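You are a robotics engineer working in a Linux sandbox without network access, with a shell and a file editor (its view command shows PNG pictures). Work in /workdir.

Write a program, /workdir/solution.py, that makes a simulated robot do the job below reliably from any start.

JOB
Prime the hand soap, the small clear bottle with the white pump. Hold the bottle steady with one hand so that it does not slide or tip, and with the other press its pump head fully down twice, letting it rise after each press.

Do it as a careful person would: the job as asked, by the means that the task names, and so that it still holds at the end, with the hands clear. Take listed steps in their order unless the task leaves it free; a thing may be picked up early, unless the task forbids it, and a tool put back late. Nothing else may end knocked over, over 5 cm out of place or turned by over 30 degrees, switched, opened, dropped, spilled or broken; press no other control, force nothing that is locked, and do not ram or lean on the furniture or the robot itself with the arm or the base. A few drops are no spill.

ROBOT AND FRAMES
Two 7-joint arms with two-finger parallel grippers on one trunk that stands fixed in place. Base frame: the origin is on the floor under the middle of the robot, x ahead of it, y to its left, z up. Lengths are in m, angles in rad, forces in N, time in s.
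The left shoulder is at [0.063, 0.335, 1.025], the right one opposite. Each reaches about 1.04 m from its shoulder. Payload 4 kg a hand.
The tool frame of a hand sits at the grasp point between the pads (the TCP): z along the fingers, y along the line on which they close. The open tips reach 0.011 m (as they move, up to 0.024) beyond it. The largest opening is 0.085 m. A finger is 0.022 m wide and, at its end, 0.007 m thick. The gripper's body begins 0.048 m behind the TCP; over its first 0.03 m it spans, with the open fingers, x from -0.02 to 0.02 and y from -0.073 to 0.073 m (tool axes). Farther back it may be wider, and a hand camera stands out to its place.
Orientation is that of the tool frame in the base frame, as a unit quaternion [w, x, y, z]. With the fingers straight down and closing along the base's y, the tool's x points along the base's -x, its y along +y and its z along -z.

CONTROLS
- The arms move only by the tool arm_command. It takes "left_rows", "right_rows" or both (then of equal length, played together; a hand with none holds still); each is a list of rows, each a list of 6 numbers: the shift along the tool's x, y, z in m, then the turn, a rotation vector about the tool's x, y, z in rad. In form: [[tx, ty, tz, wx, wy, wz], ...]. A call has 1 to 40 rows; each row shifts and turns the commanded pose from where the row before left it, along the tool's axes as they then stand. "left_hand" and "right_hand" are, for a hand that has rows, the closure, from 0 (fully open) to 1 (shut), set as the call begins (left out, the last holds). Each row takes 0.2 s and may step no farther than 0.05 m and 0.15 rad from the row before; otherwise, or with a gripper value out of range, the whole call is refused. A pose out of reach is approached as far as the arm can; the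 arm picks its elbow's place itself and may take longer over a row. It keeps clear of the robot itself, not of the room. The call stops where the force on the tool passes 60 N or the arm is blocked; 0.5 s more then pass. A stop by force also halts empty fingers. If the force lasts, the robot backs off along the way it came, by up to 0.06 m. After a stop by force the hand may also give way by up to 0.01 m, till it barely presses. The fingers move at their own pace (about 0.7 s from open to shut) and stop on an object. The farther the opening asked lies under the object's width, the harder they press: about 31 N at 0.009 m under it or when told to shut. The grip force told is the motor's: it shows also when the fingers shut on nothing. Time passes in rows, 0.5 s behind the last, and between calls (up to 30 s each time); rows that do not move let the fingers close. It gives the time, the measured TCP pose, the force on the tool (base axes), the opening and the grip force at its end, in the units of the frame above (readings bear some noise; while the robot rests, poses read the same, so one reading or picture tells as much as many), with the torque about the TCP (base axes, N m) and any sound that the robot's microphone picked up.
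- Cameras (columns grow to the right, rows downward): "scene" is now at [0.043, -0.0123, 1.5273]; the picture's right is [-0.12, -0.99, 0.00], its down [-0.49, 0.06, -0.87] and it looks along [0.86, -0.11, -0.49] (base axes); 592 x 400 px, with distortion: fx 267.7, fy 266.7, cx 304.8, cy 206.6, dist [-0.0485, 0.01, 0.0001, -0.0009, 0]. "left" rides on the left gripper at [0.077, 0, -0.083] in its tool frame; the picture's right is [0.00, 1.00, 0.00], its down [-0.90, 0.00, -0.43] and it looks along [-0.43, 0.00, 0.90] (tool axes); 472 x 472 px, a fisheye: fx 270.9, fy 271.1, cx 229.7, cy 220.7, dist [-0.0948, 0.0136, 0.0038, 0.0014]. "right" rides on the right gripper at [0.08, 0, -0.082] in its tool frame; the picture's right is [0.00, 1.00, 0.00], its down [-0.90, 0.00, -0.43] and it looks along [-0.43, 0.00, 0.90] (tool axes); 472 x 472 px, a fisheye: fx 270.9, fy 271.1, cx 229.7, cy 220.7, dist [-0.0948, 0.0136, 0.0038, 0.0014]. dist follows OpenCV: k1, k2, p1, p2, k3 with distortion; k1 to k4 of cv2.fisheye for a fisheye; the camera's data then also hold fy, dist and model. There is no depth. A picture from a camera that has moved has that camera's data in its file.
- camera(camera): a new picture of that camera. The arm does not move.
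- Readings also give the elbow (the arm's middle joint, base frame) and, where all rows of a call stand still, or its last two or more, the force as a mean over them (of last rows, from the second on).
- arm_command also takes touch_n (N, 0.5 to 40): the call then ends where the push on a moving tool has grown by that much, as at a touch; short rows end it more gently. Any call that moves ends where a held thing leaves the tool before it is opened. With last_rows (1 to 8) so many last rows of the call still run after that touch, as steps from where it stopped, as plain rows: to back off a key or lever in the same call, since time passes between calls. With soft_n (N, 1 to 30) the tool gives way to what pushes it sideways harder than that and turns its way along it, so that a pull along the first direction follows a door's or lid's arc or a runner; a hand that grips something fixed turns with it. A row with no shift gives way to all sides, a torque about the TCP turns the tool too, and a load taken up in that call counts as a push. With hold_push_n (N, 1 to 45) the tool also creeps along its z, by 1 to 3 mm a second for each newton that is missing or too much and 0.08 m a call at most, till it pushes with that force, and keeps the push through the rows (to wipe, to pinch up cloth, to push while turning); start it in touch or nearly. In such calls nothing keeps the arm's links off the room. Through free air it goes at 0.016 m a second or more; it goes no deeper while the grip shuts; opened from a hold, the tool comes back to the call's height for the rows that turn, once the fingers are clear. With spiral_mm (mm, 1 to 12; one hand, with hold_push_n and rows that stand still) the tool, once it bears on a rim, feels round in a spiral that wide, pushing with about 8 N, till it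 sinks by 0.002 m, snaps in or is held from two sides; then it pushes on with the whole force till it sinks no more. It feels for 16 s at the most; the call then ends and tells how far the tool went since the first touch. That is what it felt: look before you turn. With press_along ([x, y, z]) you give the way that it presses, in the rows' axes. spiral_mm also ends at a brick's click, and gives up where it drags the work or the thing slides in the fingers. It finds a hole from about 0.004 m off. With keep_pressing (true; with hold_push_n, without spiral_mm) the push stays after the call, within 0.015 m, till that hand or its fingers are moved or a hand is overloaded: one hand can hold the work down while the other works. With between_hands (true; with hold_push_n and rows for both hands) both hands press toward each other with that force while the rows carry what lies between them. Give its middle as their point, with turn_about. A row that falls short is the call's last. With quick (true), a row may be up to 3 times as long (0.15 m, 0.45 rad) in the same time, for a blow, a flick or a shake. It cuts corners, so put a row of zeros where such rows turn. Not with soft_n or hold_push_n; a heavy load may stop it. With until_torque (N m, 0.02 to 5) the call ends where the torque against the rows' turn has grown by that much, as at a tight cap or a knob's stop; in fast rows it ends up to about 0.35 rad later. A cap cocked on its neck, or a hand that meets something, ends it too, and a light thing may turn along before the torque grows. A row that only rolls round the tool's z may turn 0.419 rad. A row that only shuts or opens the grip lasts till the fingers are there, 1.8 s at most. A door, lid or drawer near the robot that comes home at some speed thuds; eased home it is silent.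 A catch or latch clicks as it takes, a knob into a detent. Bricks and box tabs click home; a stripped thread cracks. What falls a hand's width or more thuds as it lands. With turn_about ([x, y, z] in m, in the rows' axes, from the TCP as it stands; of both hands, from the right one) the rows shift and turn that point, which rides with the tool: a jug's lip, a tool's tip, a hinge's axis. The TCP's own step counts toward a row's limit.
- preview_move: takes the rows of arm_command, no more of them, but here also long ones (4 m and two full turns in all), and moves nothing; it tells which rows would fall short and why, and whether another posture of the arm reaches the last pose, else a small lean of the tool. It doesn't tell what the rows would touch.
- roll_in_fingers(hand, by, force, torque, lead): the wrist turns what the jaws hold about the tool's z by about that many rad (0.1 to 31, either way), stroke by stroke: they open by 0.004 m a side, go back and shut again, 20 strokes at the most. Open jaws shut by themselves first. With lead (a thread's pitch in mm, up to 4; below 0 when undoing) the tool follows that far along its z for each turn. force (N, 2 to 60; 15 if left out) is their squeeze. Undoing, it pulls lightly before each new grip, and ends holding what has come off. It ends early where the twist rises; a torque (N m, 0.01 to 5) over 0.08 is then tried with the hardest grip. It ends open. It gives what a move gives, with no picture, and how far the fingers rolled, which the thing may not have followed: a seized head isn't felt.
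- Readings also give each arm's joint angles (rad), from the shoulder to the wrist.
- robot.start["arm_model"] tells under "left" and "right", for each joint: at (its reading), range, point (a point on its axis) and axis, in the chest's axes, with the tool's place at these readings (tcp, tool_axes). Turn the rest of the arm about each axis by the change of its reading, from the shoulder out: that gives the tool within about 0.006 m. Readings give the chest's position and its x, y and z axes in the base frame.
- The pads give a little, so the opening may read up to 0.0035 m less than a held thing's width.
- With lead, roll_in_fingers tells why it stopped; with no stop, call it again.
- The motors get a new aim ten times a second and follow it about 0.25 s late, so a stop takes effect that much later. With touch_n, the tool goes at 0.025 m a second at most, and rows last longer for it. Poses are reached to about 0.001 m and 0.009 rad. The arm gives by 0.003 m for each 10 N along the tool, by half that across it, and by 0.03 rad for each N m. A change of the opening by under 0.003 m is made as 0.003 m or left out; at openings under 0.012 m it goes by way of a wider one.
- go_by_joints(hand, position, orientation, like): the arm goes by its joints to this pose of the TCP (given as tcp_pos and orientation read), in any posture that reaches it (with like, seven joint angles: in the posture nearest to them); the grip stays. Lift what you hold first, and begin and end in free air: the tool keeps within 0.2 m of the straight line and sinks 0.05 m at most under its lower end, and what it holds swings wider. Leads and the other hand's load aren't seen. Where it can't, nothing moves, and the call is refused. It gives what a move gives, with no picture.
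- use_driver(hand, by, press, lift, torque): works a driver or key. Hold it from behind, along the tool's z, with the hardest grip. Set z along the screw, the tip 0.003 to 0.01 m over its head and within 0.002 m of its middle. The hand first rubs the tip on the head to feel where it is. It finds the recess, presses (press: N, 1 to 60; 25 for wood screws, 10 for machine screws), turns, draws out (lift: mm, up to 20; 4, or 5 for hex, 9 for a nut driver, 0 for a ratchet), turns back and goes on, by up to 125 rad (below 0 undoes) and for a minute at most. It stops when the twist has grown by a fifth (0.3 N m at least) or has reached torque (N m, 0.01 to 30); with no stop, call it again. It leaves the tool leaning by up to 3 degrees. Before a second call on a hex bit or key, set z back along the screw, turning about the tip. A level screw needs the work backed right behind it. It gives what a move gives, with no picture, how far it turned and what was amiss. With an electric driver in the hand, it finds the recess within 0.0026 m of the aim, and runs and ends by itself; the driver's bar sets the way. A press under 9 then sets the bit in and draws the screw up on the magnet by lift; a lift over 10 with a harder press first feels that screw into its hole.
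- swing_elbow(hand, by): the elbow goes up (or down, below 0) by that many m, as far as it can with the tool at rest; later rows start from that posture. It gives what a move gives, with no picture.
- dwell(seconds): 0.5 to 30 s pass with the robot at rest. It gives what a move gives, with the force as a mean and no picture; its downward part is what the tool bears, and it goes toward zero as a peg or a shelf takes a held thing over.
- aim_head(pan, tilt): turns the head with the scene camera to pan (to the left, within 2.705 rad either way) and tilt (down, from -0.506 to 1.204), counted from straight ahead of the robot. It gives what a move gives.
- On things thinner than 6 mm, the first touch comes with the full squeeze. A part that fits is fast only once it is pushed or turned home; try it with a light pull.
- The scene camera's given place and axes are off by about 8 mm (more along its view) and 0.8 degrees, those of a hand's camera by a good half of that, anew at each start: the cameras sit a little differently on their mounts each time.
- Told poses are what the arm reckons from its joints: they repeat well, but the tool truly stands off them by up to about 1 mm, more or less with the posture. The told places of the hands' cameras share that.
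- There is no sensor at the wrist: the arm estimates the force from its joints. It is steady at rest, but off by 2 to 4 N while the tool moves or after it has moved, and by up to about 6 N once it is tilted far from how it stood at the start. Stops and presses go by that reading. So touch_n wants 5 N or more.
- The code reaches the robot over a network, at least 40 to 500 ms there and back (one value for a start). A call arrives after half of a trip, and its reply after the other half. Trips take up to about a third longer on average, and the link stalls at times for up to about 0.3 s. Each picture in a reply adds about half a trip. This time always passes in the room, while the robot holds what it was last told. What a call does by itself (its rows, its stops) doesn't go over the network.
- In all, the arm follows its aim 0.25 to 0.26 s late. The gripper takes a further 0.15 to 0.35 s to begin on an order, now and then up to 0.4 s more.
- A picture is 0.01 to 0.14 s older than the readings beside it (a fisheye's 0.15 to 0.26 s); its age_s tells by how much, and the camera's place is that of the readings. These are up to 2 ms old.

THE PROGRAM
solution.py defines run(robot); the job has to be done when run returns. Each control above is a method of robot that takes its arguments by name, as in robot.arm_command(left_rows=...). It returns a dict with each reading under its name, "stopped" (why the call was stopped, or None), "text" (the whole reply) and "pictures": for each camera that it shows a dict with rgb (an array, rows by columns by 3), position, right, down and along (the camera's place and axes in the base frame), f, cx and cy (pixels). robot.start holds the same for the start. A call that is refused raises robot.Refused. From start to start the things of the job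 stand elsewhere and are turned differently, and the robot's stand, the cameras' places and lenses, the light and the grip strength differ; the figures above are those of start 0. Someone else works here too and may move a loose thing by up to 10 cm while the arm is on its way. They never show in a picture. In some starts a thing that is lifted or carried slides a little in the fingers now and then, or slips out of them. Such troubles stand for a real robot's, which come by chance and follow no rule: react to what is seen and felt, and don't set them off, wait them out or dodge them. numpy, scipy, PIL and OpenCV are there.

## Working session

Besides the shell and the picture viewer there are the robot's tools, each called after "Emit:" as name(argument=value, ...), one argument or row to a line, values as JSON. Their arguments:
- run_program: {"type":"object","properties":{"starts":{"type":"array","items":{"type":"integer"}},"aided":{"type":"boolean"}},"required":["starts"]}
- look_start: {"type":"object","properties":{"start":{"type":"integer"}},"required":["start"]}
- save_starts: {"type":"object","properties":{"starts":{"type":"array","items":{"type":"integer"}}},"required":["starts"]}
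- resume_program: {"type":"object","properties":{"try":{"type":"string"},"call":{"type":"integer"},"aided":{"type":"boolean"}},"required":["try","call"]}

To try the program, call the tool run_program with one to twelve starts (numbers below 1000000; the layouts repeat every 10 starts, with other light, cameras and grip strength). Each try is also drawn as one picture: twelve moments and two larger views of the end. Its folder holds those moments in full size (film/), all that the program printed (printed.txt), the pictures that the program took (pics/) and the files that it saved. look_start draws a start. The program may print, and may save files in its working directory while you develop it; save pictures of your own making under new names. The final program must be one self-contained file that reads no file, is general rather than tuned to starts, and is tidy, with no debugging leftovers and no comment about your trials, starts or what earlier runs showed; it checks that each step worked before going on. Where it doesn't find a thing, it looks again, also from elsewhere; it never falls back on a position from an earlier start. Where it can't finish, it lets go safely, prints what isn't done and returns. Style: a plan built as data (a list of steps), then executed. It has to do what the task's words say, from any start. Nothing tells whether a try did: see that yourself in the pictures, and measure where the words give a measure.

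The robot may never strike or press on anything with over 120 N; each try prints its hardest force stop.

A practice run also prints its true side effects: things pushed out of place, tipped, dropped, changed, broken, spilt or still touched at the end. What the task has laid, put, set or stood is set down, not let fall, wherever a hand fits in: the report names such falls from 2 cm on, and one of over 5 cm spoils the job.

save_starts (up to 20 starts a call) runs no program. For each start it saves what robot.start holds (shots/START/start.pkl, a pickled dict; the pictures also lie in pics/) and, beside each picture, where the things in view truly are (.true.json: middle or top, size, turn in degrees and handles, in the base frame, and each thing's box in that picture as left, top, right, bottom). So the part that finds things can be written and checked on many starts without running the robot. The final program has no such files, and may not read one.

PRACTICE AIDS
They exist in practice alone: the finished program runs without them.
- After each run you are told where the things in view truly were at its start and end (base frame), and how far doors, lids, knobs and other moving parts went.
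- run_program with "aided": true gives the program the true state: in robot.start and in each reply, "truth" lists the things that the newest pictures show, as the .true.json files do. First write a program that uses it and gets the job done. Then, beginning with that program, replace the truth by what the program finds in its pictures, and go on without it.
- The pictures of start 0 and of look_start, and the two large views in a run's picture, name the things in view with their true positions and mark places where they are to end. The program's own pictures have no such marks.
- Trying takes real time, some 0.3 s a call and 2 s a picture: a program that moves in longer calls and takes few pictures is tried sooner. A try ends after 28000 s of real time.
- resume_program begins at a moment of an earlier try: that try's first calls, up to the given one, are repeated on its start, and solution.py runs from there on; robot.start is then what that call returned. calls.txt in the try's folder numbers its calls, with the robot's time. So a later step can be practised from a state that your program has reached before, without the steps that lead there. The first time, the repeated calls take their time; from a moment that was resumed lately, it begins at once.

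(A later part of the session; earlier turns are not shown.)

Emit:
run_program(
  starts=[0,1,2,3,4,5,6,17,8,9],
  aided=true,
)

```text
start 0: the program ran to its end; ended at 72 s after 35 calls; force stops 0; side effects: none; picture: runs/004_start0/film.png
truly, at the start (base frame, m): hand soap bottle middle [0.693, -0.042, 0.99], turned 170.0 degrees; hand soap pump middle [0.697, -0.047, 1.087], slid to -0.0 (shut 0.0, open 0.01)
truly, at the end (base frame, m): hand soap bottle middle [0.693, -0.042, 0.99], turned 170.0 degrees; hand soap pump middle [0.697, -0.046, 1.087], slid to -0.0 (shut 0.0, open 0.01); dish brush middle [0.71, 0.195, 0.93], turned -82.0 degrees; fork middle [0.775, 0.195, 0.921], turned -87.0 degrees
truly, parts that move: hand soap pump slides from 0 (shut) to 10 (open) mm: -0 at the start, -0 to 10.5 on the way, -0 at the end; cutlery drawer slides from 0 (shut) to 420 (open) mm: 0 at the start, 0 to 0 on the way, 0 at the end; flip top turns from 0 (shut) to 150 (open) degrees: -0 at the start, -0 to -0 on the way, -0 at the end
loat64(1.3346646126647184), pitch=0.65, back=0.138, cost=np.float64(0.671))
jump left None [0.12, 0.496, -1.155, 1.854, -1.129, -1.227, 1.164] 0.06380352496649855
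jump right None [0.035, 0.606, 0.431, 0.927, -1.164, 1.674, 1.55] 0.0030672171041967733
high 40.6 [([0.693, -0.042, 0.99], 170.0, None), ([0.697, -0.047, 1.087], None, -0.0)]
move left None [ 0.0002 -0.0004 -0.0001] [0.311, 0.815, -0.939, 2.08, -0.819, -1.522, 0.77] [1.0, -1.0, -2.1]
before 43.6 [([0.693, -0.042, 0.99], 170.0, None), ([0.697, -0.047, 1.087], None, -0.0)]
move left None [0.0004 0.0002 0.    ] [0.257, 0.974, -0.836, 1.808, -0.644, -1.325, 0.855] [0.6, -2.1, -2.8]
round 46.9 [([0.693, -0.042, 0.99], 170.0, None), ([0.697, -0.047, 1.087], None, -0.0)]
0.0457 18.1 [0.57, -2.27, -2.86]
held 50.0 [([0.693, -0.042, 0.99], 170.0, None), ([0.697, -0.047, 1.087], None, -0.0)]
move right None [-0.0002  0.0003  0.    ] [0.248, 0.679, 0.41, 0.997, -1.173, 1.421, 1.531] [1.1, -1.3, 2.8]
move right None [-0.0002 -0.0001  0.0005] [0.25, 0.684, 0.398, 1.049, -1.178, 1.388, 1.581] [2.3, -0.2, 3.1]
    [-0.1913 -0.1071  4.5126] [2.31, -0.16, 3.1] -0.0
move right None [-0.0002 -0.0004  0.0065] [0.246, 0.686, 0.387, 1.084, -1.189, 1.365, 1.62] [2.2, -0.6, 10.6]
    [ 0.006  -0.3132 -5.4128] [2.16, -0.6, 10.41] 0.0044
move right None [-0.0002 -0.0003  0.008 ] [0.246, 0.686, 0.386, 1.094, -1.19, 1.358, 1.632] [1.9, -1.4, 11.9]
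    [ 0.0574 -0.1023 -7.8473] [1.94, -1.42, 11.86] 0.0068
move right None [-0.0002 -0.0001  0.0103] [0.244, 0.686, 0.382, 1.101, -1.194, 1.353, 1.641] [2.0, -1.4, 13.3]
    [ 0.1293  0.0912 -9.5408] [2.0, -1.43, 13.25] 0.0086
move right None [-0.0003 -0.0002  0.0123] [0.243, 0.686, 0.38, 1.11, -1.196, 1.347, 1.651] [2.1, -2.1, 17.1]
    [  0.0684   0.0151 -11.5226] [2.01, -2.01, 16.98] 0.0105
down 60.5 [([0.693, -0.042, 0.99], 170.0, None), ([0.697, -0.046, 1.077], None, 0.0105)]
move right None [-0.0002 -0.0001 -0.0001] [0.236, 0.675, 0.382, 0.997, -1.157, 1.41, 1.527] [1.2, -0.9, 0.9]
up 62.9 [([0.693, -0.042, 0.99], 170.0, None), ([0.697, -0.047, 1.087], None, -0.0)]
move right None [-0.0002 -0.0002 -0.0001] [0.023, 0.604, 0.401, 0.927, -1.147, 1.663, 1.546] [1.5, -0.2, 2.4]
move left None [ 0.0008  0.     -0.0006] [0.309, 0.815, -0.939, 2.079, -0.82, -1.522, 0.773] [1.9, -2.5, -2.9]
move left None [ 0.0003 -0.0002 -0.0004] [0.129, 0.489, -1.14, 1.852, -1.136, -1.216, 1.162] [0.6, -2.4, -2.5]
end 71.7 [([0.693, -0.042, 0.99], 170.0, None), ([0.697, -0.046, 1.087], None, -0.0)]

start 1: the program ran to its end; ended at 62 s after 35 calls; force stops 0; side effects: none; picture: runs/004_start1/film.png
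truly, at the start (base frame, m): hand soap bottle middle [0.538, 0.096, 0.99], turned -130.0 degrees; hand soap pump middle [0.544, 0.097, 1.087], slid to -0.0 (shut 0.0, open 0.01)
truly, at the end (base frame, m): hand soap bottle middle [0.538, 0.096, 0.99], turned -130.0 degrees; hand soap pump middle [0.544, 0.097, 1.087], slid to -0.0 (shut 0.0, open 0.01); dish brush middle [0.66, 0.195, 0.93], turned -82.0 degrees; fork middle [0.725, 0.195, 0.921], turned -87.0 degrees; tumbler middle [0.8, 0.265, 0.956], turned -90.0 degrees
truly, parts that move: hand soap pump slides from 0 (shut) to 10 (open) mm: -0 at the start, -0 to 10.5 on the way, -0 at the end; cutlery drawer slides from 0 (shut) to 420 (open) mm: 0 at the start, 0 to 0 on the way, 0 at the end
458903687221), pitch=0.9, back=0.118, cost=np.float64(0.371))
jump right None [-0.777, 0.403, -1.632, 2.14, -0.201, -0.36, 0.585] 0.07066272691202313
jump left None [-1.503, 0.314, -1.855, 1.599, -0.087, 1.07, 0.656] 0.0318835029040703
high 35.0 [([0.538, 0.096, 0.99], -130.0, None), ([0.544, 0.097, 1.087], None, -0.0)]
move right None [-0.0002  0.0002  0.0004] [-0.216, 0.827, -1.126, 2.335, -0.044, -0.963, 0.759] [-0.2, 1.0, 0.3]
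before 37.5 [([0.538, 0.096, 0.99], -130.0, None), ([0.544, 0.097, 1.087], None, -0.0)]
move right None [ 0.0003  0.0003 -0.0004] [-0.093, 0.976, -1.035, 2.208, -0.002, -0.993, 0.813] [-0.4, 0.7, -1.2]
round 39.8 [([0.538, 0.096, 0.99], -130.0, None), ([0.544, 0.097, 1.087], None, -0.0)]
0.0456 17.1 [-0.44, 0.71, -1.33]
held 42.2 [([0.538, 0.096, 0.99], -130.0, None), ([0.544, 0.097, 1.087], None, -0.0)]
move left None [-0.0004 -0.0002  0.0001] [-0.71, 0.339, -1.25, 1.587, 0.03, 0.833, 0.483] [-0.6, -3.1, 0.2]
move left None [0.0002 0.     0.0001] [-0.702, 0.354, -1.236, 1.642, 0.038, 0.768, 0.487] [0.0, -3.0, 1.0]
    [ 0.2615 -0.0397  4.074 ] [-0.17, -3.09, 0.91] -0.0
move left None [ 0.0008 -0.0005  0.0045] [-0.696, 0.361, -1.227, 1.676, 0.044, 0.724, 0.49] [-0.9, -0.8, 10.6]
    [ 1.0314 -0.5654 -7.4947] [-0.81, -0.75, 10.47] 0.0067
move left None [ 0.0003 -0.0004  0.0059] [-0.696, 0.361, -1.225, 1.686, 0.045, 0.712, 0.492] [-1.1, -0.1, 12.9]
    [  0.5558  -0.4197 -10.0999] [-0.95, -0.17, 12.82] 0.0092
move left None [ 0.0003 -0.0005  0.0086] [-0.7, 0.363, -1.227, 1.693, 0.044, 0.703, 0.496] [-2.4, -0.3, 16.8]
    [  0.6767  -0.6366 -11.3572] [-2.73, -0.35, 16.94] 0.0105
move left None [ 0.0006 -0.001   0.0125] [-0.702, 0.363, -1.229, 1.698, 0.042, 0.693, 0.497] [-3.6, 0.8, 23.5]
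    [  1.1016  -1.142  -11.4354] [-3.77, 0.68, 23.14] 0.0105
down 51.9 [([0.539, 0.095, 0.99], -131.0, None), ([0.545, 0.096, 1.077], None, 0.0105)]
move left None [-0.0004  0.0001  0.0005] [-0.71, 0.333, -1.243, 1.587, 0.017, 0.833, 0.492] [0.9, -1.6, 0.0]
up 54.0 [([0.538, 0.096, 0.99], -130.0, None), ([0.544, 0.097, 1.087], None, -0.0)]
move left None [0.0001 0.0005 0.0002] [-1.522, 0.291, -1.841, 1.597, -0.127, 1.079, 0.695] [1.6, -3.1, 0.0]
move right None [-0.     -0.0001 -0.0007] [-0.218, 0.834, -1.131, 2.335, -0.049, -0.967, 0.77] [0.3, 1.6, -0.5]
move right None [ 0.0001  0.0002 -0.0001] [-0.775, 0.405, -1.628, 2.14, -0.195, -0.36, 0.583] [-0.4, 0.5, -1.9]
end 62.0 [([0.538, 0.096, 0.99], -130.0, None), ([0.544, 0.097, 1.087], None, -0.0)]

start 2: the program ran to its end; ended at 71 s after 35 calls; force stops 0; side effects: none; picture: runs/004_start2/film.png
truly, at the start (base frame, m): hand soap bottle middle [0.651, -0.039, 0.99], turned 29.0 degrees; hand soap pump middle [0.645, -0.038, 1.087], slid to -0.0 (shut 0.0, open 0.01)
truly, at the end (base frame, m): hand soap bottle middle [0.651, -0.039, 0.99], turned 29.0 degrees; hand soap pump middle [0.645, -0.038, 1.087], slid to -0.0 (shut 0.0, open 0.01); dish brush middle [0.71, 0.195, 0.93], turned -82.0 degrees; fork middle [0.775, 0.195, 0.921], turned -87.0 degrees; tumbler middle [0.85, 0.265, 0.956], turned -90.0 degrees
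truly, parts that move: hand soap pump slides from 0 (shut) to 10 (open) mm: -0 at the start, -0 to 10.5 on the way, -0 at the end; cutlery drawer slides from 0 (shut) to 420 (open) mm: 0 at the start, 0 to 0 on the way, 0 at the end; flip top turns from 0 (shut) to 150 (open) degrees: -0 at the start, -0 to -0 on the way, -0 at the end
muth=np.float64(-1.24093968279566), pitch=0.9, back=0.118, cost=np.float64(0.4385))
jump right None [-0.853, 0.311, -1.485, 2.121, -0.401, -0.452, 0.651] 0.06933828437331302
jump left None [-0.068, 0.494, -0.44, 0.956, -0.34, 1.339, 0.967] 0.00906071183131174
high 37.6 [([0.651, -0.039, 0.99], 29.0, None), ([0.645, -0.038, 1.087], None, -0.0)]
move right None [0.0001 0.0001 0.    ] [-0.337, 0.805, -1.072, 2.302, -0.195, -1.082, 0.764] [0.4, 2.8, -0.4]
before 40.9 [([0.651, -0.039, 0.99], 29.0, None), ([0.645, -0.038, 1.087], None, -0.0)]
move right None [ 0.0004 -0.0002 -0.0001] [-0.239, 0.946, -0.976, 2.166, -0.126, -1.087, 0.791] [-0.6, 1.0, 0.3]
round 44.0 [([0.651, -0.039, 0.99], 29.0, None), ([0.645, -0.038, 1.087], None, -0.0)]
0.0456 21.1 [-0.37, 0.91, 0.53]
held 47.4 [([0.651, -0.039, 0.99], 29.0, None), ([0.645, -0.038, 1.087], None, -0.0)]
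move left None [-0.0001 -0.0002 -0.0005] [0.161, 0.649, -0.401, 0.88, -0.25, 1.182, 0.855] [-0.5, -1.6, -1.1]
move left None [ 0.0003  0.0001 -0.0003] [0.147, 0.651, -0.408, 0.948, -0.257, 1.119, 0.88] [0.0, -0.9, 0.2]
    [0.3224 0.1816 3.6508] [0.04, -0.97, 0.17] -0.0
move left None [ 0.0002 -0.0002  0.0066] [0.138, 0.648, -0.415, 0.99, -0.262, 1.077, 0.897] [0.4, 1.2, 6.6]
    [ 0.4376 -0.2673 -5.3965] [0.45, 1.17, 6.62] 0.0045
move left None [ 0.0002 -0.0003  0.0081] [0.136, 0.646, -0.417, 1.002, -0.264, 1.065, 0.902] [0.2, 1.2, 8.9]
    [ 0.4787 -0.405  -7.8839] [0.14, 1.26, 8.92] 0.0068
move left None [ 0.0001 -0.0003  0.01  ] [0.133, 0.646, -0.419, 1.012, -0.265, 1.054, 0.908] [-1.1, 1.4, 10.7]
    [ 0.4275 -0.4445 -9.9701] [-1.01, 1.47, 10.68] 0.009
move left None [-0.0002 -0.0002  0.0123] [0.131, 0.646, -0.421, 1.019, -0.267, 1.045, 0.911] [-1.3, 1.8, 11.9]
    [  0.2008  -0.3208 -11.669 ] [-1.3, 1.77, 11.94] 0.0105
down 58.8 [([0.651, -0.039, 0.99], 29.0, None), ([0.645, -0.038, 1.077], None, 0.0105)]
move left None [-0.0002  0.0003  0.0001] [0.157, 0.649, -0.405, 0.881, -0.248, 1.182, 0.855] [-0.5, -0.2, -2.1]
up 61.4 [([0.651, -0.039, 0.99], 29.0, None), ([0.645, -0.038, 1.087], None, -0.0)]
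move left None [ 0.0001 -0.      0.0006] [-0.075, 0.494, -0.45, 0.958, -0.335, 1.335, 0.97] [1.0, 0.3, -1.9]
move right None [0.     0.0006 0.0001] [-0.332, 0.799, -1.065, 2.302, -0.194, -1.082, 0.756] [0.7, 3.1, -1.9]
move right None [ 0.0001  0.     -0.0005] [-0.852, 0.309, -1.48, 2.121, -0.396, -0.45, 0.644] [-1.5, 1.2, 0.1]
end 70.5 [([0.651, -0.039, 0.99], 29.0, None), ([0.645, -0.038, 1.087], None, -0.0)]

start 3: the program ran to its end; ended at 71 s after 35 calls; force stops 0; side effects: none; picture: runs/004_start3/film.png
truly, at the start (base frame, m): hand soap bottle middle [0.601, 0.062, 0.99], turned 155.0 degrees; hand soap pump middle [0.604, 0.056, 1.087], slid to -0.0 (shut 0.0, open 0.01)
truly, at the end (base frame, m): hand soap bottle middle [0.601, 0.061, 0.99], turned 155.0 degrees; hand soap pump middle [0.604, 0.056, 1.087], slid to -0.0 (shut 0.0, open 0.01); dish brush middle [0.71, 0.195, 0.93], turned -82.0 degrees; fork middle [0.775, 0.195, 0.921], turned -87.0 degrees
truly, parts that move: hand soap pump slides from 0 (shut) to 10 (open) mm: -0 at the start, -0 to 10.5 on the way, -0 at the end; cutlery drawer slides from 0 (shut) to 420 (open) mm: 0 at the start, 0 to 0 on the way, 0 at the end
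 azimuth=np.float64(1.5349000901458334), pitch=0.65, back=0.138, cost=np.float64(0.671))
jump left None [-1.395, 0.253, -2.079, 2.133, 2.018, 0.356, -1.909] 0.15457609646643933
jump right None [-0.014, 0.529, -0.054, 1.028, 2.251, -1.522, -1.623] 0.014404465234679704
high 42.3 [([0.601, 0.062, 0.99], 155.0, None), ([0.604, 0.056, 1.087], None, -0.0)]
move left None [-0.0006 -0.0004  0.0001] [-0.377, 0.675, -1.243, 2.398, 2.602, 1.068, -2.304] [-3.2, -0.5, -3.9]
before 45.0 [([0.601, 0.062, 0.99], 155.0, None), ([0.604, 0.056, 1.087], None, -0.0)]
move left None [ 0.0002 -0.0002  0.    ] [-0.269, 0.853, -1.124, 2.288, 2.704, 1.124, -2.25] [-3.7, -0.6, -4.6]
round 47.4 [([0.601, 0.062, 0.99], 155.0, None), ([0.604, 0.056, 1.087], None, -0.0)]
0.0456 21.2 [-3.67, -0.6, -4.59]
held 50.3 [([0.601, 0.061, 0.99], 155.0, None), ([0.604, 0.056, 1.087], None, -0.0)]
move right None [-0.0002  0.0004 -0.0007] [0.216, 0.599, -0.056, 1.108, 2.244, -1.248, -1.646] [1.1, 0.0, 0.4]
move right None [0.0002 0.0005 0.0001] [0.215, 0.609, -0.059, 1.155, 2.231, -1.213, -1.599] [1.6, 2.2, 0.4]
    [0.2732 0.5445 4.121 ] [1.63, 2.21, 0.37] -0.0
move right None [0.0003 0.0002 0.0063] [0.209, 0.613, -0.065, 1.189, 2.215, -1.187, -1.559] [1.3, 2.5, 9.1]
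    [ 0.5232  0.3739 -5.6058] [1.28, 2.56, 8.81] 0.0056
move right None [0.0003 0.0003 0.0083] [0.208, 0.613, -0.065, 1.194, 2.211, -1.182, -1.552] [0.7, 2.4, 10.5]
    [ 0.5601  0.5174 -7.5811] [0.75, 2.38, 10.42] 0.0075
move right None [0.0001 0.0001 0.0098] [0.206, 0.614, -0.066, 1.204, 2.206, -1.176, -1.539] [1.2, 2.5, 12.5]
    [  0.36     0.3911 -10.0409] [1.25, 2.47, 12.33] 0.01
move right None [0.    0.    0.013] [0.204, 0.613, -0.068, 1.21, 2.201, -1.171, -1.531] [1.9, 1.8, 16.0]
    [  0.3717   0.3913 -10.7822] [1.69, 1.78, 15.71] 0.0105
down 60.2 [([0.601, 0.061, 0.99], 155.0, None), ([0.604, 0.056, 1.077], None, 0.0105)]
move right None [ 0.     -0.0002  0.    ] [0.223, 0.599, -0.04, 1.105, 2.236, -1.255, -1.644] [3.2, 2.2, -1.1]
up 62.4 [([0.601, 0.061, 0.99], 154.0, None), ([0.604, 0.056, 1.087], None, -0.0)]
move right None [0.0001 0.0002 0.0002] [-0.005, 0.532, -0.038, 1.023, 2.243, -1.531, -1.621] [2.0, 2.1, 0.9]
move left None [-0.0004 -0.0002  0.0001] [-0.375, 0.672, -1.239, 2.398, 2.602, 1.066, -2.306] [-3.7, -0.9, -3.4]
move left None [ 0.0002 -0.0001 -0.0003] [-1.346, 0.271, -2.053, 2.131, 1.997, 0.379, -1.88] [-3.6, -1.3, -4.3]
end 70.4 [([0.601, 0.061, 0.99], 155.0, None), ([0.604, 0.056, 1.087], None, -0.0)]

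start 4: the program ran to its end; ended at 71 s after 35 calls; force stops 0; side effects: none; picture: runs/004_start4/film.png
truly, at the start (base frame, m): hand soap bottle middle [0.85, 0.051, 0.99], turned 15.0 degrees; hand soap pump middle [0.844, 0.053, 1.087], slid to -0.0 (shut 0.0, open 0.01)
truly, at the end (base frame, m): hand soap bottle middle [0.85, 0.053, 0.99], turned 16.0 degrees; hand soap pump middle [0.844, 0.055, 1.087], slid to -0.0 (shut 0.0, open 0.01); dish brush middle [0.76, 0.245, 0.93], turned -82.0 degrees; fork middle [0.825, 0.245, 0.921], turned -87.0 degrees; tumbler middle [0.9, 0.315, 0.956], turned -90.0 degrees; sterilising fluid cap middle [1.14, 0.115, 1.093], turned -2.0 degrees; sponge middle [1.03, 0.3, 0.926]; flip top middle [1.146, 0.065, 1.095], turned to -0.0 degrees (shut 0.0, open 150.0); sterilising fluid bottle middle [1.14, 0.115, 0.997], turned -2.0 degrees; spray bottle trigger middle [1.145, 0.406, 1.135], turned to -0.0 degrees (shut 0.0, open 20.0); washing-up liquid bottle middle [1.146, 0.065, 1.001], turned -18.0 degrees
truly, parts that move: hand soap pump slides from 0 (shut) to 10 (open) mm: -0 at the start, -0 to 9.6 on the way, -0 at the end; flip top turns from 0 (shut) to 150 (open) degrees: -0 at the start, -0 to -0 on the way, -0 at the end; spray bottle trigger turns from 0 (shut) to 20 (open) degrees: -0 at the start, -0 to -0 on the way, -0 at the end; cutlery drawer slides from 0 (shut) to 420 (open) mm: 0 at the start, 0 to 0 on the way, 0 at the end; big bowl plug knob slides from 0 (shut) to 7 (open) mm: 0 at the start, 0 to 0 on the way, 0 at the end
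azimuth=np.float64(-1.0210901303319753), pitch=0.45, back=0.154, cost=np.float64(0.7355))
jump right None [0.049, 0.677, -0.948, 1.585, -0.808, -0.862, 1.164] 0.07587495444327219
jump left None [-0.126, 0.651, 0.07, 0.983, 1.983, -1.211, -1.674] 0.011379692861970936
high 39.8 [([0.85, 0.051, 0.99], 15.0, None), ([0.844, 0.053, 1.087], None, -0.0)]
move right None [ 0.0002  0.0004 -0.0009] [0.099, 0.965, -0.862, 1.765, -0.44, -1.162, 0.871] [1.6, 1.9, 0.2]
before 42.7 [([0.85, 0.051, 0.99], 15.0, None), ([0.844, 0.053, 1.087], None, -0.0)]
move right None [ 0.      0.0001 -0.0001] [0.159, 1.154, -0.798, 1.365, -0.372, -0.932, 0.941] [0.0, 2.2, -0.9]
round 45.9 [([0.85, 0.051, 0.99], 15.0, None), ([0.844, 0.053, 1.087], None, -0.0)]
0.0456 17.1 [0.08, 2.43, -0.86]
held 48.8 [([0.85, 0.053, 0.99], 16.0, None), ([0.844, 0.056, 1.087], None, -0.0)]
move left None [-0.     -0.0003 -0.0004] [0.077, 0.871, 0.101, 0.766, 1.983, -1.044, -1.775] [-1.0, 0.0, -2.2]
move left None [-0.0001  0.0003 -0.0006] [0.073, 0.878, 0.087, 0.819, 1.96, -1.014, -1.714] [-0.3, -0.7, -1.3]
    [-0.1125  0.3018  3.3201] [-0.29, -0.78, -1.36] -0.0
move left None [-0.0004 -0.      0.0072] [0.068, 0.878, 0.075, 0.855, 1.937, -0.991, -1.665] [-0.4, 0.1, 6.3]
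    [-0.2043 -0.1126 -4.7078] [-0.36, -0.02, 6.11] 0.004
move left None [-0.0003  0.0001  0.0091] [0.068, 0.878, 0.072, 0.864, 1.93, -0.986, -1.651] [-0.6, -1.8, 7.7]
    [-0.012  -0.06   -6.7325] [-0.56, -1.66, 7.58] 0.0061
move left None [-0.0005 -0.0001  0.0111] [0.066, 0.878, 0.068, 0.873, 1.923, -0.981, -1.639] [0.7, -1.0, 8.5]
    [-0.1981 -0.3279 -8.6772] [0.71, -0.96, 8.33] 0.0079
move left None [-0.0002 -0.0002  0.0134] [0.065, 0.878, 0.065, 0.88, 1.918, -0.977, -1.627] [0.8, -0.8, 10.7]
    [  0.1349  -0.4522 -10.3446] [0.8, -0.78, 10.6] 0.0096
down 59.5 [([0.85, 0.053, 0.99], 16.0, None), ([0.844, 0.056, 1.078], None, 0.0096)]
move left None [-0.0004  0.0007 -0.0003] [0.08, 0.869, 0.115, 0.77, 1.969, -1.049, -1.772] [-0.6, -0.5, -2.0]
up 61.9 [([0.85, 0.054, 0.99], 16.0, None), ([0.844, 0.056, 1.087], None, -0.0)]
move left None [-0.0005  0.0004  0.0001] [-0.103, 0.653, 0.126, 0.977, 1.955, -1.236, -1.676] [-0.9, -0.8, -2.0]
move right None [ 0.0003 -0.0004  0.0001] [0.098, 0.965, -0.866, 1.766, -0.442, -1.162, 0.873] [2.1, 1.9, -2.3]
move right None [-0.0003 -0.0006  0.0005] [0.052, 0.672, -0.942, 1.585, -0.815, -0.86, 1.162] [1.2, 1.0, -1.1]
end 70.7 [([0.85, 0.053, 0.99], 16.0, None), ([0.844, 0.055, 1.087], None, -0.0)]

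start 5: the program ran to its end; ended at 70 s after 35 calls; force stops 0; side effects: none; picture: runs/004_start5/film.png
truly, at the start (base frame, m): hand soap bottle middle [0.634, -0.033, 0.99], turned -138.0 degrees; hand soap pump middle [0.64, -0.033, 1.087], slid to -0.0 (shut 0.0, open 0.01)
truly, at the end (base frame, m): hand soap bottle middle [0.634, -0.033, 0.99], turned -137.0 degrees; hand soap pump middle [0.64, -0.032, 1.087], slid to -0.0 (shut 0.0, open 0.01); dish brush middle [0.71, 0.195, 0.93], turned -82.0 degrees; fork middle [0.775, 0.195, 0.921], turned -87.0 degrees; tumbler middle [0.85, 0.265, 0.956], turned -90.0 degrees
truly, parts that move: hand soap pump slides from 0 (shut) to 10 (open) mm: -0 at the start, -0 to 10.5 on the way, -0 at the end; cutlery drawer slides from 0 (shut) to 420 (open) mm: 0 at the start, 0 to 0 on the way, 0 at the end
219147767908967), pitch=0.9, back=0.118, cost=np.float64(0.371))
jump right None [-1.112, 0.447, -1.592, 2.11, 0.51, -0.271, -0.002] 0.045516575821904603
jump left None [-0.264, 0.349, -0.764, 1.23, -0.147, 1.098, 0.649] 0.008934207843143471
high 35.8 [([0.634, -0.033, 0.99], -138.0, None), ([0.64, -0.033, 1.087], None, -0.0)]
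move right None [-0.0004  0.0003  0.0002] [-0.539, 0.696, -0.927, 2.346, 0.384, -0.848, 0.389] [0.4, -0.4, -0.5]
before 39.0 [([0.634, -0.033, 0.99], -138.0, None), ([0.64, -0.033, 1.087], None, -0.0)]
move right None [-0.0007  0.0002  0.0002] [-0.309, 0.857, -0.819, 2.152, 0.307, -0.859, 0.473] [0.4, -0.9, -0.9]
round 42.3 [([0.634, -0.033, 0.99], -138.0, None), ([0.64, -0.033, 1.087], None, -0.0)]
0.0456 33.8 [0.32, -0.81, -0.55]
held 45.6 [([0.634, -0.033, 0.99], -137.0, None), ([0.639, -0.032, 1.088], None, -0.0)]
move left None [0.0001 0.     0.0001] [0.052, 0.559, -0.654, 1.1, 0.033, 0.972, 0.483] [-2.1, -0.4, -1.1]
move left None [ 0.0002 -0.0004 -0.    ] [0.042, 0.565, -0.654, 1.162, 0.031, 0.909, 0.494] [-2.2, 0.3, -0.8]
    [ 0.1257 -0.3455  3.9481] [-2.26, 0.21, -0.8] -0.0
move left None [-0.0003 -0.0005  0.0058] [0.028, 0.564, -0.66, 1.208, 0.026, 0.855, 0.508] [-2.6, -0.4, 5.2]
    [-0.1528 -0.6271 -6.1845] [-2.6, -0.52, 5.22] 0.0042
move left None [-0.0002 -0.0003  0.0075] [0.026, 0.564, -0.661, 1.216, 0.026, 0.845, 0.51] [-2.8, -0.5, 7.4]
    [ 0.0357 -0.4812 -8.4607] [-2.85, -0.46, 7.2] 0.0064
move left None [-0.0004 -0.0002  0.0093] [0.024, 0.564, -0.663, 1.227, 0.024, 0.834, 0.513] [-3.0, -0.5, 9.1]
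    [ -0.1205  -0.4036 -10.6497] [-3.04, -0.36, 9.01] 0.0086
move left None [-0.0002 -0.0003  0.0113] [0.023, 0.564, -0.663, 1.236, 0.024, 0.824, 0.515] [-3.8, 0.0, 11.5]
    [  0.1331  -0.5376 -12.6346] [-3.64, -0.05, 11.28] 0.0105
down 57.4 [([0.634, -0.033, 0.99], -137.0, None), ([0.64, -0.032, 1.077], None, 0.0105)]
move left None [-0.      0.0004  0.0002] [0.051, 0.555, -0.651, 1.107, 0.028, 0.965, 0.49] [-1.3, -0.7, -1.2]
up 60.0 [([0.634, -0.032, 0.99], -137.0, None), ([0.64, -0.032, 1.087], None, -0.0)]
move left None [-0.0002  0.0001  0.0002] [-0.26, 0.344, -0.75, 1.239, -0.161, 1.091, 0.66] [-1.1, -1.1, -0.9]
move right None [-0.0001  0.0002 -0.0002] [-0.529, 0.691, -0.913, 2.346, 0.393, -0.855, 0.377] [3.0, -0.7, -0.3]
move right None [0.0003 0.     0.0001] [-1.114, 0.44, -1.58, 2.108, 0.564, -0.279, -0.059] [1.6, 1.0, -1.5]
end 69.1 [([0.634, -0.033, 0.99], -137.0, None), ([0.64, -0.032, 1.087], None, -0.0)]

start 6: the program ran to its end; ended at 85 s after 35 calls; force stops 0; side effects: none; picture: runs/004_start6/film.png
truly, at the start (base frame, m): hand soap bottle middle [0.874, -0.104, 0.99], turned 74.0 degrees; hand soap pump middle [0.869, -0.108, 1.087], slid to -0.0 (shut 0.0, open 0.01)
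truly, at the end (base frame, m): hand soap bottle middle [0.874, -0.104, 0.99], turned 73.0 degrees; hand soap pump middle [0.869, -0.108, 1.087], slid to -0.0 (shut 0.0, open 0.01); dish brush middle [0.71, 0.145, 0.93], turned -82.0 degrees; fork middle [0.775, 0.145, 0.921], turned -87.0 degrees; flip top middle [1.096, -0.035, 1.095], turned to -0.0 degrees (shut 0.0, open 150.0); sterilising fluid cap middle [1.089, 0.015, 1.093], turned -2.0 degrees; tumbler middle [0.85, 0.215, 0.956], turned -90.0 degrees; washing-up liquid bottle middle [1.096, -0.035, 1.001], turned -18.0 degrees; swivel spout middle [0.975, -0.574, 1.194], turned to -61.5 degrees (shut -62.0, open 0.0); sterilising fluid bottle middle [1.089, 0.015, 0.997], turned -2.0 degrees; grey plastic tub middle [1.089, -0.038, 0.941], turned -92.0 degrees; sponge middle [0.98, 0.2, 0.926]
truly, parts that move: hand soap pump slides from 0 (shut) to 10 (open) mm: -0 at the start, -0 to 9.3 on the way, -0 at the end; flip top turns from 0 (shut) to 150 (open) degrees: -0 at the start, -0 to -0 on the way, -0 at the end; swivel spout turns from -62 (shut) to 0 (open) degrees: -61.5 at the start, -61.5 to -61.5 on the way, -61.5 at the end; hot tap lever turns from 0 (shut) to 85 (open) degrees: 0 at the start, 0 to 0 on the way, 0 at the end
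p.float64(-0.4955947919280179), pitch=0.45, back=0.154, cost=np.float64(0.533))
jump right None [-0.19, 1.082, 0.309, 0.431, -1.717, 1.536, 1.487] 0.013730865356357203
jump left None [-0.131, 0.752, -1.276, 1.311, -1.595, -0.695, 2.18] 0.03480357906952225
high 46.0 [([0.874, -0.104, 0.99], 74.0, None), ([0.869, -0.108, 1.087], None, -0.0)]
move right None [ 0.0005  0.0003 -0.0005] [-0.168, 1.196, 0.283, 0.731, -1.733, 1.539, 1.899] [1.5, -1.2, 0.4]
before 49.8 [([0.874, -0.104, 0.99], 74.0, None), ([0.869, -0.108, 1.087], None, -0.0)]
move right None [0.0002 0.0002 0.    ] [-0.033, 1.319, 0.274, 0.567, -1.782, 1.372, 1.85] [0.9, -0.2, 0.2]
round 54.0 [([0.874, -0.104, 0.99], 74.0, None), ([0.869, -0.108, 1.087], None, -0.0)]
0.0465 19.4 [0.93, -0.17, 0.25]
held 57.9 [([0.874, -0.104, 0.99], 73.0, None), ([0.869, -0.108, 1.087], None, -0.0)]
move left None [ 0.0003  0.0001 -0.0005] [0.159, 1.059, -1.183, 0.803, -1.602, -0.674, 2.48] [1.2, -1.6, -0.4]
move left None [ 0.0001  0.0001 -0.0001] [0.147, 1.068, -1.154, 0.853, -1.56, -0.637, 2.409] [0.5, -1.9, -0.4]
    [0.1341 0.11   3.8749] [0.47, -1.97, -0.47] -0.0
move left None [-0.0005 -0.0001  0.0073] [0.138, 1.068, -1.127, 0.89, -1.52, -0.606, 2.346] [0.2, -1.5, 5.6]
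    [-0.236  -0.2071 -4.5085] [0.28, -1.59, 5.64] 0.0037
move left None [-0.0006  0.0001  0.0092] [0.136, 1.068, -1.122, 0.899, -1.51, -0.599, 2.328] [0.8, -1.4, 7.9]
    [-0.3011 -0.0115 -6.5805] [0.8, -1.24, 7.82] 0.0057
move left None [-0.0005 -0.0001  0.0115] [0.134, 1.068, -1.115, 0.908, -1.497, -0.59, 2.311] [1.3, -1.3, 9.1]
    [-0.1486 -0.2275 -8.2345] [1.15, -1.26, 9.12] 0.0074
move left None [-0.0008 -0.0002  0.0133] [0.133, 1.068, -1.108, 0.916, -1.485, -0.583, 2.292] [1.5, -1.8, 10.4]
    [ -0.3704  -0.3923 -10.3485] [1.44, -1.61, 10.3] 0.0093
down 70.6 [([0.874, -0.104, 0.99], 73.0, None), ([0.869, -0.108, 1.078], None, 0.0093)]
move left None [-0.0004  0.0001 -0.0002] [0.159, 1.054, -1.173, 0.806, -1.611, -0.67, 2.477] [0.1, -1.5, -2.1]
up 73.5 [([0.874, -0.104, 0.99], 73.0, None), ([0.869, -0.108, 1.087], None, -0.0)]
move left None [-0.0005  0.0003  0.    ] [-0.127, 0.747, -1.26, 1.309, -1.607, -0.684, 2.182] [0.9, -1.8, -0.3]
move right None [-0.0006 -0.      0.0003] [-0.164, 1.194, 0.298, 0.735, -1.745, 1.546, 1.899] [1.3, -0.6, 0.2]
move right None [-0.0003 -0.0005  0.0001] [-0.202, 1.091, 0.269, 0.41, -1.686, 1.532, 1.482] [0.8, -0.3, 1.1]
end 83.5 [([0.874, -0.104, 0.99], 73.0, None), ([0.869, -0.108, 1.087], None, -0.0)]

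start 17: the program crashed; ended at 9 s after 2 calls; force stops 0; side effects: none; picture: runs/004_start17/film.png
truly, at the start (base frame, m): hand soap bottle middle [0.604, 0.091, 0.99], turned 72.0 degrees; hand soap pump middle [0.599, 0.087, 1.087], slid to -0.0 (shut 0.0, open 0.01)
truly, at the end (base frame, m): hand soap bottle middle [0.604, 0.091, 0.99], turned 72.0 degrees; hand soap pump middle [0.599, 0.087, 1.087], slid to -0.0 (shut 0.0, open 0.01)
truly, parts that move: hand soap pump slides from 0 (shut) to 10 (open) mm: -0 at the start, -0 to -0 on the way, -0 at the end
jump left None [-2.117, 0.627, -2.52, 1.873, 0.173, 0.883, 0.229] 0.040532138143795776
Traceback (most recent call last):
  File "solution.py", line 286, in run
    jump(h,pose,j[0,c[0].argmin(),0])
    ~~~~^^^^^^^^^^^^^^^^^^^^^^^^^^^^^
  File "solution.py", line 272, in jump
    st['r']=robot.go_by_joints(hand=h,position=pose[0].tolist(),orientation=Rotation.from_matrix(pose[1]).as_quat(scalar_first=True).tolist(),like=list(map(float,like)))
            ~~~~~~~~~~~~~~~~~~^^^^^^^^^^^^^^^^^^^^^^^^^^^^^^^^^^^^^^^^^^^^^^^^^^^^^^^^^^^^^^^^^^^^^^^^^^^^^^^^^^^^^^^^^^^^^^^^^^^^^^^^^^^^^^^^^^^^^^^^^^^^^^^^^^^^^^^^^^^
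Refused: it found no way there; nothing moved

start 8: the program ran to its end; ended at 69 s after 35 calls; force stops 0; side effects: none; picture: runs/004_start8/film.png
truly, at the start (base frame, m): hand soap bottle middle [0.691, -0.045, 0.99], turned 105.0 degrees; hand soap pump middle [0.689, -0.051, 1.087], slid to -0.0 (shut 0.0, open 0.01)
truly, at the end (base frame, m): hand soap bottle middle [0.691, -0.045, 0.99], turned 105.0 degrees; hand soap pump middle [0.689, -0.051, 1.087], slid to -0.0 (shut 0.0, open 0.01); dish brush middle [0.71, 0.145, 0.93], turned -82.0 degrees; fork middle [0.775, 0.145, 0.921], turned -87.0 degrees; tumbler middle [0.85, 0.215, 0.956], turned -90.0 degrees; sponge middle [0.98, 0.2, 0.926]; sterilising fluid cap middle [1.089, 0.015, 1.093], turned -2.0 degrees
truly, parts that move: hand soap pump slides from 0 (shut) to 10 (open) mm: -0 at the start, -0 to 10.5 on the way, -0 at the end; cutlery drawer slides from 0 (shut) to 420 (open) mm: 0 at the start, 0 to 0 on the way, 0 at the end; flip top turns from 0 (shut) to 150 (open) degrees: -0 at the start, -0 to -0 on the way, -0 at the end
itch=0.9, back=0.118, cost=np.float64(0.236))
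jump left None [-0.44, 0.682, -0.703, 1.34, 2.058, -0.998, -1.342] 0.030253378050907664
jump right None [-0.161, 0.232, -0.752, 1.363, 0.258, 0.946, -0.169] 0.020038364516425267
high 37.8 [([0.691, -0.045, 0.99], 105.0, None), ([0.689, -0.051, 1.087], None, -0.0)]
move left None [-0.0003  0.0001  0.    ] [-0.452, 0.922, -0.691, 1.545, 1.944, -0.876, -0.887] [1.1, -0.7, -0.8]
before 40.6 [([0.691, -0.045, 0.99], 105.0, None), ([0.689, -0.051, 1.087], None, -0.0)]
move left None [-0.     -0.0007  0.0002] [-0.243, 1.059, -0.728, 1.426, 1.869, -0.696, -0.826] [1.9, 0.4, -1.1]
round 43.9 [([0.691, -0.045, 0.99], 105.0, None), ([0.689, -0.051, 1.087], None, -0.0)]
0.0456 20.6 [1.92, 0.21, -0.94]
held 46.9 [([0.691, -0.045, 0.99], 105.0, None), ([0.689, -0.051, 1.087], None, -0.0)]
move right None [ 0.0002  0.0004 -0.0005] [0.072, 0.515, -0.63, 1.166, 0.461, 0.895, -0.269] [-2.2, -3.1, -1.1]
move right None [-0.0001  0.0001  0.0001] [0.068, 0.517, -0.618, 1.227, 0.469, 0.833, -0.288] [-0.7, -1.2, 3.0]
    [-0.1151  0.2004  4.0604] [-0.65, -1.4, 2.69] -0.0
move right None [-0.0003  0.0002  0.007 ] [0.068, 0.515, -0.607, 1.265, 0.478, 0.789, -0.302] [-2.4, -2.1, 8.7]
    [-0.0972  0.294  -4.991 ] [-2.16, -2.23, 8.75] 0.0049
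move right None [-0.0007  0.0003  0.0088] [0.068, 0.513, -0.606, 1.274, 0.48, 0.778, -0.305] [-0.6, -3.3, 10.3]
    [-0.3989  0.4702 -7.16  ] [-0.62, -3.29, 10.32] 0.007
move right None [-0.0004  0.0002  0.0107] [0.068, 0.513, -0.602, 1.283, 0.482, 0.768, -0.309] [-3.3, -3.0, 11.1]
    [-0.0379  0.3344 -9.2494] [-3.1, -2.97, 11.05] 0.009
move right None [-0.0006  0.0002  0.0133] [0.068, 0.511, -0.6, 1.292, 0.485, 0.756, -0.312] [-3.4, -4.7, 15.4]
    [ -0.1748   0.35   -10.6327] [-3.38, -4.84, 15.5] 0.0105
down 57.4 [([0.691, -0.045, 0.99], 105.0, None), ([0.689, -0.051, 1.077], None, 0.0105)]
move right None [-0.0007 -0.0002  0.0003] [0.075, 0.508, -0.618, 1.169, 0.447, 0.894, -0.262] [-1.2, -3.4, 0.0]
up 59.7 [([0.691, -0.045, 0.99], 105.0, None), ([0.689, -0.051, 1.087], None, -0.0)]
move right None [-0.0002 -0.0002  0.0002] [-0.129, 0.222, -0.705, 1.367, 0.237, 0.941, -0.154] [0.8, -1.8, 0.5]
move left None [ 0.0003 -0.0003 -0.0004] [-0.456, 0.927, -0.702, 1.543, 1.951, -0.866, -0.89] [1.7, -0.8, -2.0]
move left None [-0.0001 -0.0003 -0.0007] [-0.419, 0.668, -0.661, 1.34, 2.035, -1.018, -1.337] [1.7, 2.0, -4.6]
end 68.5 [([0.691, -0.045, 0.99], 105.0, None), ([0.689, -0.051, 1.087], None, -0.0)]

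start 9: the program ran to its end; ended at 65 s after 35 calls; force stops 0; side effects: none; picture: runs/004_start9/film.png
truly, at the start (base frame, m): hand soap bottle middle [0.622, 0.087, 0.99], turned 100.0 degrees; hand soap pump middle [0.619, 0.081, 1.087], slid to -0.0 (shut 0.0, open 0.01)
truly, at the end (base frame, m): hand soap bottle middle [0.622, 0.087, 0.99], turned 100.0 degrees; hand soap pump middle [0.619, 0.081, 1.087], slid to -0.0 (shut 0.0, open 0.01); dish brush middle [0.71, 0.195, 0.93], turned -82.0 degrees; fork middle [0.775, 0.195, 0.921], turned -87.0 degrees; tumbler middle [0.85, 0.265, 0.956], turned -90.0 degrees; cutlery drawer middle [0.639, 0.281, 0.774], slid to 0.0 (shut 0.0, open 0.42); dinner plate middle [0.815, 0.47, 0.922], turned -90.0 degrees
truly, parts that move: hand soap pump slides from 0 (shut) to 10 (open) mm: -0 at the start, -0 to 10.5 on the way, -0 at the end; cutlery drawer slides from 0 (shut) to 420 (open) mm: 0 at the start, 0 to 0 on the way, 0 at the end
.float64(0.6457166645326968), pitch=0.9, back=0.118, cost=np.float64(0.236))
jump left None [-0.738, 0.679, -0.737, 1.358, 2.166, -1.333, -1.311] 0.04652754965205419
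jump right None [-0.223, 0.559, -1.552, 1.337, 0.932, 1.19, -0.599] 0.06606519792634302
high 37.8 [([0.622, 0.087, 0.99], 100.0, None), ([0.619, 0.081, 1.087], None, -0.0)]
move left None [-0.0004 -0.0003  0.0003] [-0.724, 0.911, -0.681, 1.559, 2.189, -1.166, -0.944] [-2.4, 0.5, 0.8]
before 40.2 [([0.622, 0.087, 0.99], 100.0, None), ([0.619, 0.081, 1.087], None, -0.0)]
move left None [-0.0004 -0.0001 -0.0002] [-0.536, 0.995, -0.717, 1.597, 2.068, -0.934, -0.834] [-3.5, -0.4, 0.4]
round 43.0 [([0.622, 0.087, 0.99], 100.0, None), ([0.619, 0.081, 1.087], None, -0.0)]
0.0456 24.6 [-3.45, -0.4, 0.24]
held 45.4 [([0.622, 0.087, 0.99], 100.0, None), ([0.619, 0.081, 1.087], None, -0.0)]
move right None [-0.0001 -0.0001 -0.0004] [0.072, 0.763, -1.332, 1.129, 1.094, 1.152, -0.572] [-0.8, 1.2, 0.7]
move right None [ 0.0002  0.0003 -0.0001] [0.058, 0.773, -1.312, 1.189, 1.108, 1.1, -0.607] [0.0, -0.2, 0.3]
    [0.1943 0.3743 3.8671] [0.09, -0.12, 0.17] -0.0
move right None [0.0001 0.0002 0.0059] [0.047, 0.771, -1.299, 1.227, 1.119, 1.061, -0.634] [0.0, -0.7, 7.0]
    [ 0.3086  0.348  -6.079 ] [0.13, -0.27, 6.91] 0.005
move right None [-0.0001  0.0003  0.0075] [0.042, 0.78, -1.312, 1.237, 1.14, 1.061, -0.648] [-0.3, -0.7, 9.1]
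    [ 0.1551  0.4622 -8.4673] [-0.32, -0.81, 8.96] 0.0075
move right None [-0.0005  0.0002  0.0095] [0.038, 0.78, -1.311, 1.248, 1.143, 1.052, -0.653] [0.2, 0.4, 10.3]
    [ -0.1557   0.448  -10.4353] [0.28, 0.42, 10.4] 0.0094
move right None [-0.0006  0.0003  0.0121] [0.037, 0.778, -1.307, 1.257, 1.147, 1.042, -0.66] [0.0, -0.3, 13.7]
    [ -0.1667   0.6339 -11.8028] [0.13, -0.23, 13.86] 0.0105
down 54.9 [([0.622, 0.087, 0.99], 100.0, None), ([0.619, 0.081, 1.077], None, 0.0105)]
move right None [-0.0005 -0.0002  0.0002] [0.073, 0.756, -1.316, 1.129, 1.08, 1.145, -0.565] [-0.3, 0.3, -1.1]
up 57.0 [([0.622, 0.087, 0.99], 100.0, None), ([0.619, 0.081, 1.087], None, -0.0)]
move right None [-0.0005  0.      0.    ] [-0.227, 0.555, -1.55, 1.339, 0.929, 1.187, -0.597] [0.4, 1.5, -0.3]
move left None [-0.0002 -0.      0.0001] [-0.726, 0.911, -0.681, 1.559, 2.19, -1.166, -0.944] [-3.3, -2.0, -0.4]
move left None [-0.0005 -0.0001 -0.0002] [-0.726, 0.672, -0.712, 1.36, 2.152, -1.344, -1.304] [-3.1, 0.2, -0.3]
end 65.0 [([0.622, 0.087, 0.99], 100.0, None), ([0.619, 0.081, 1.087], None, -0.0)]
```

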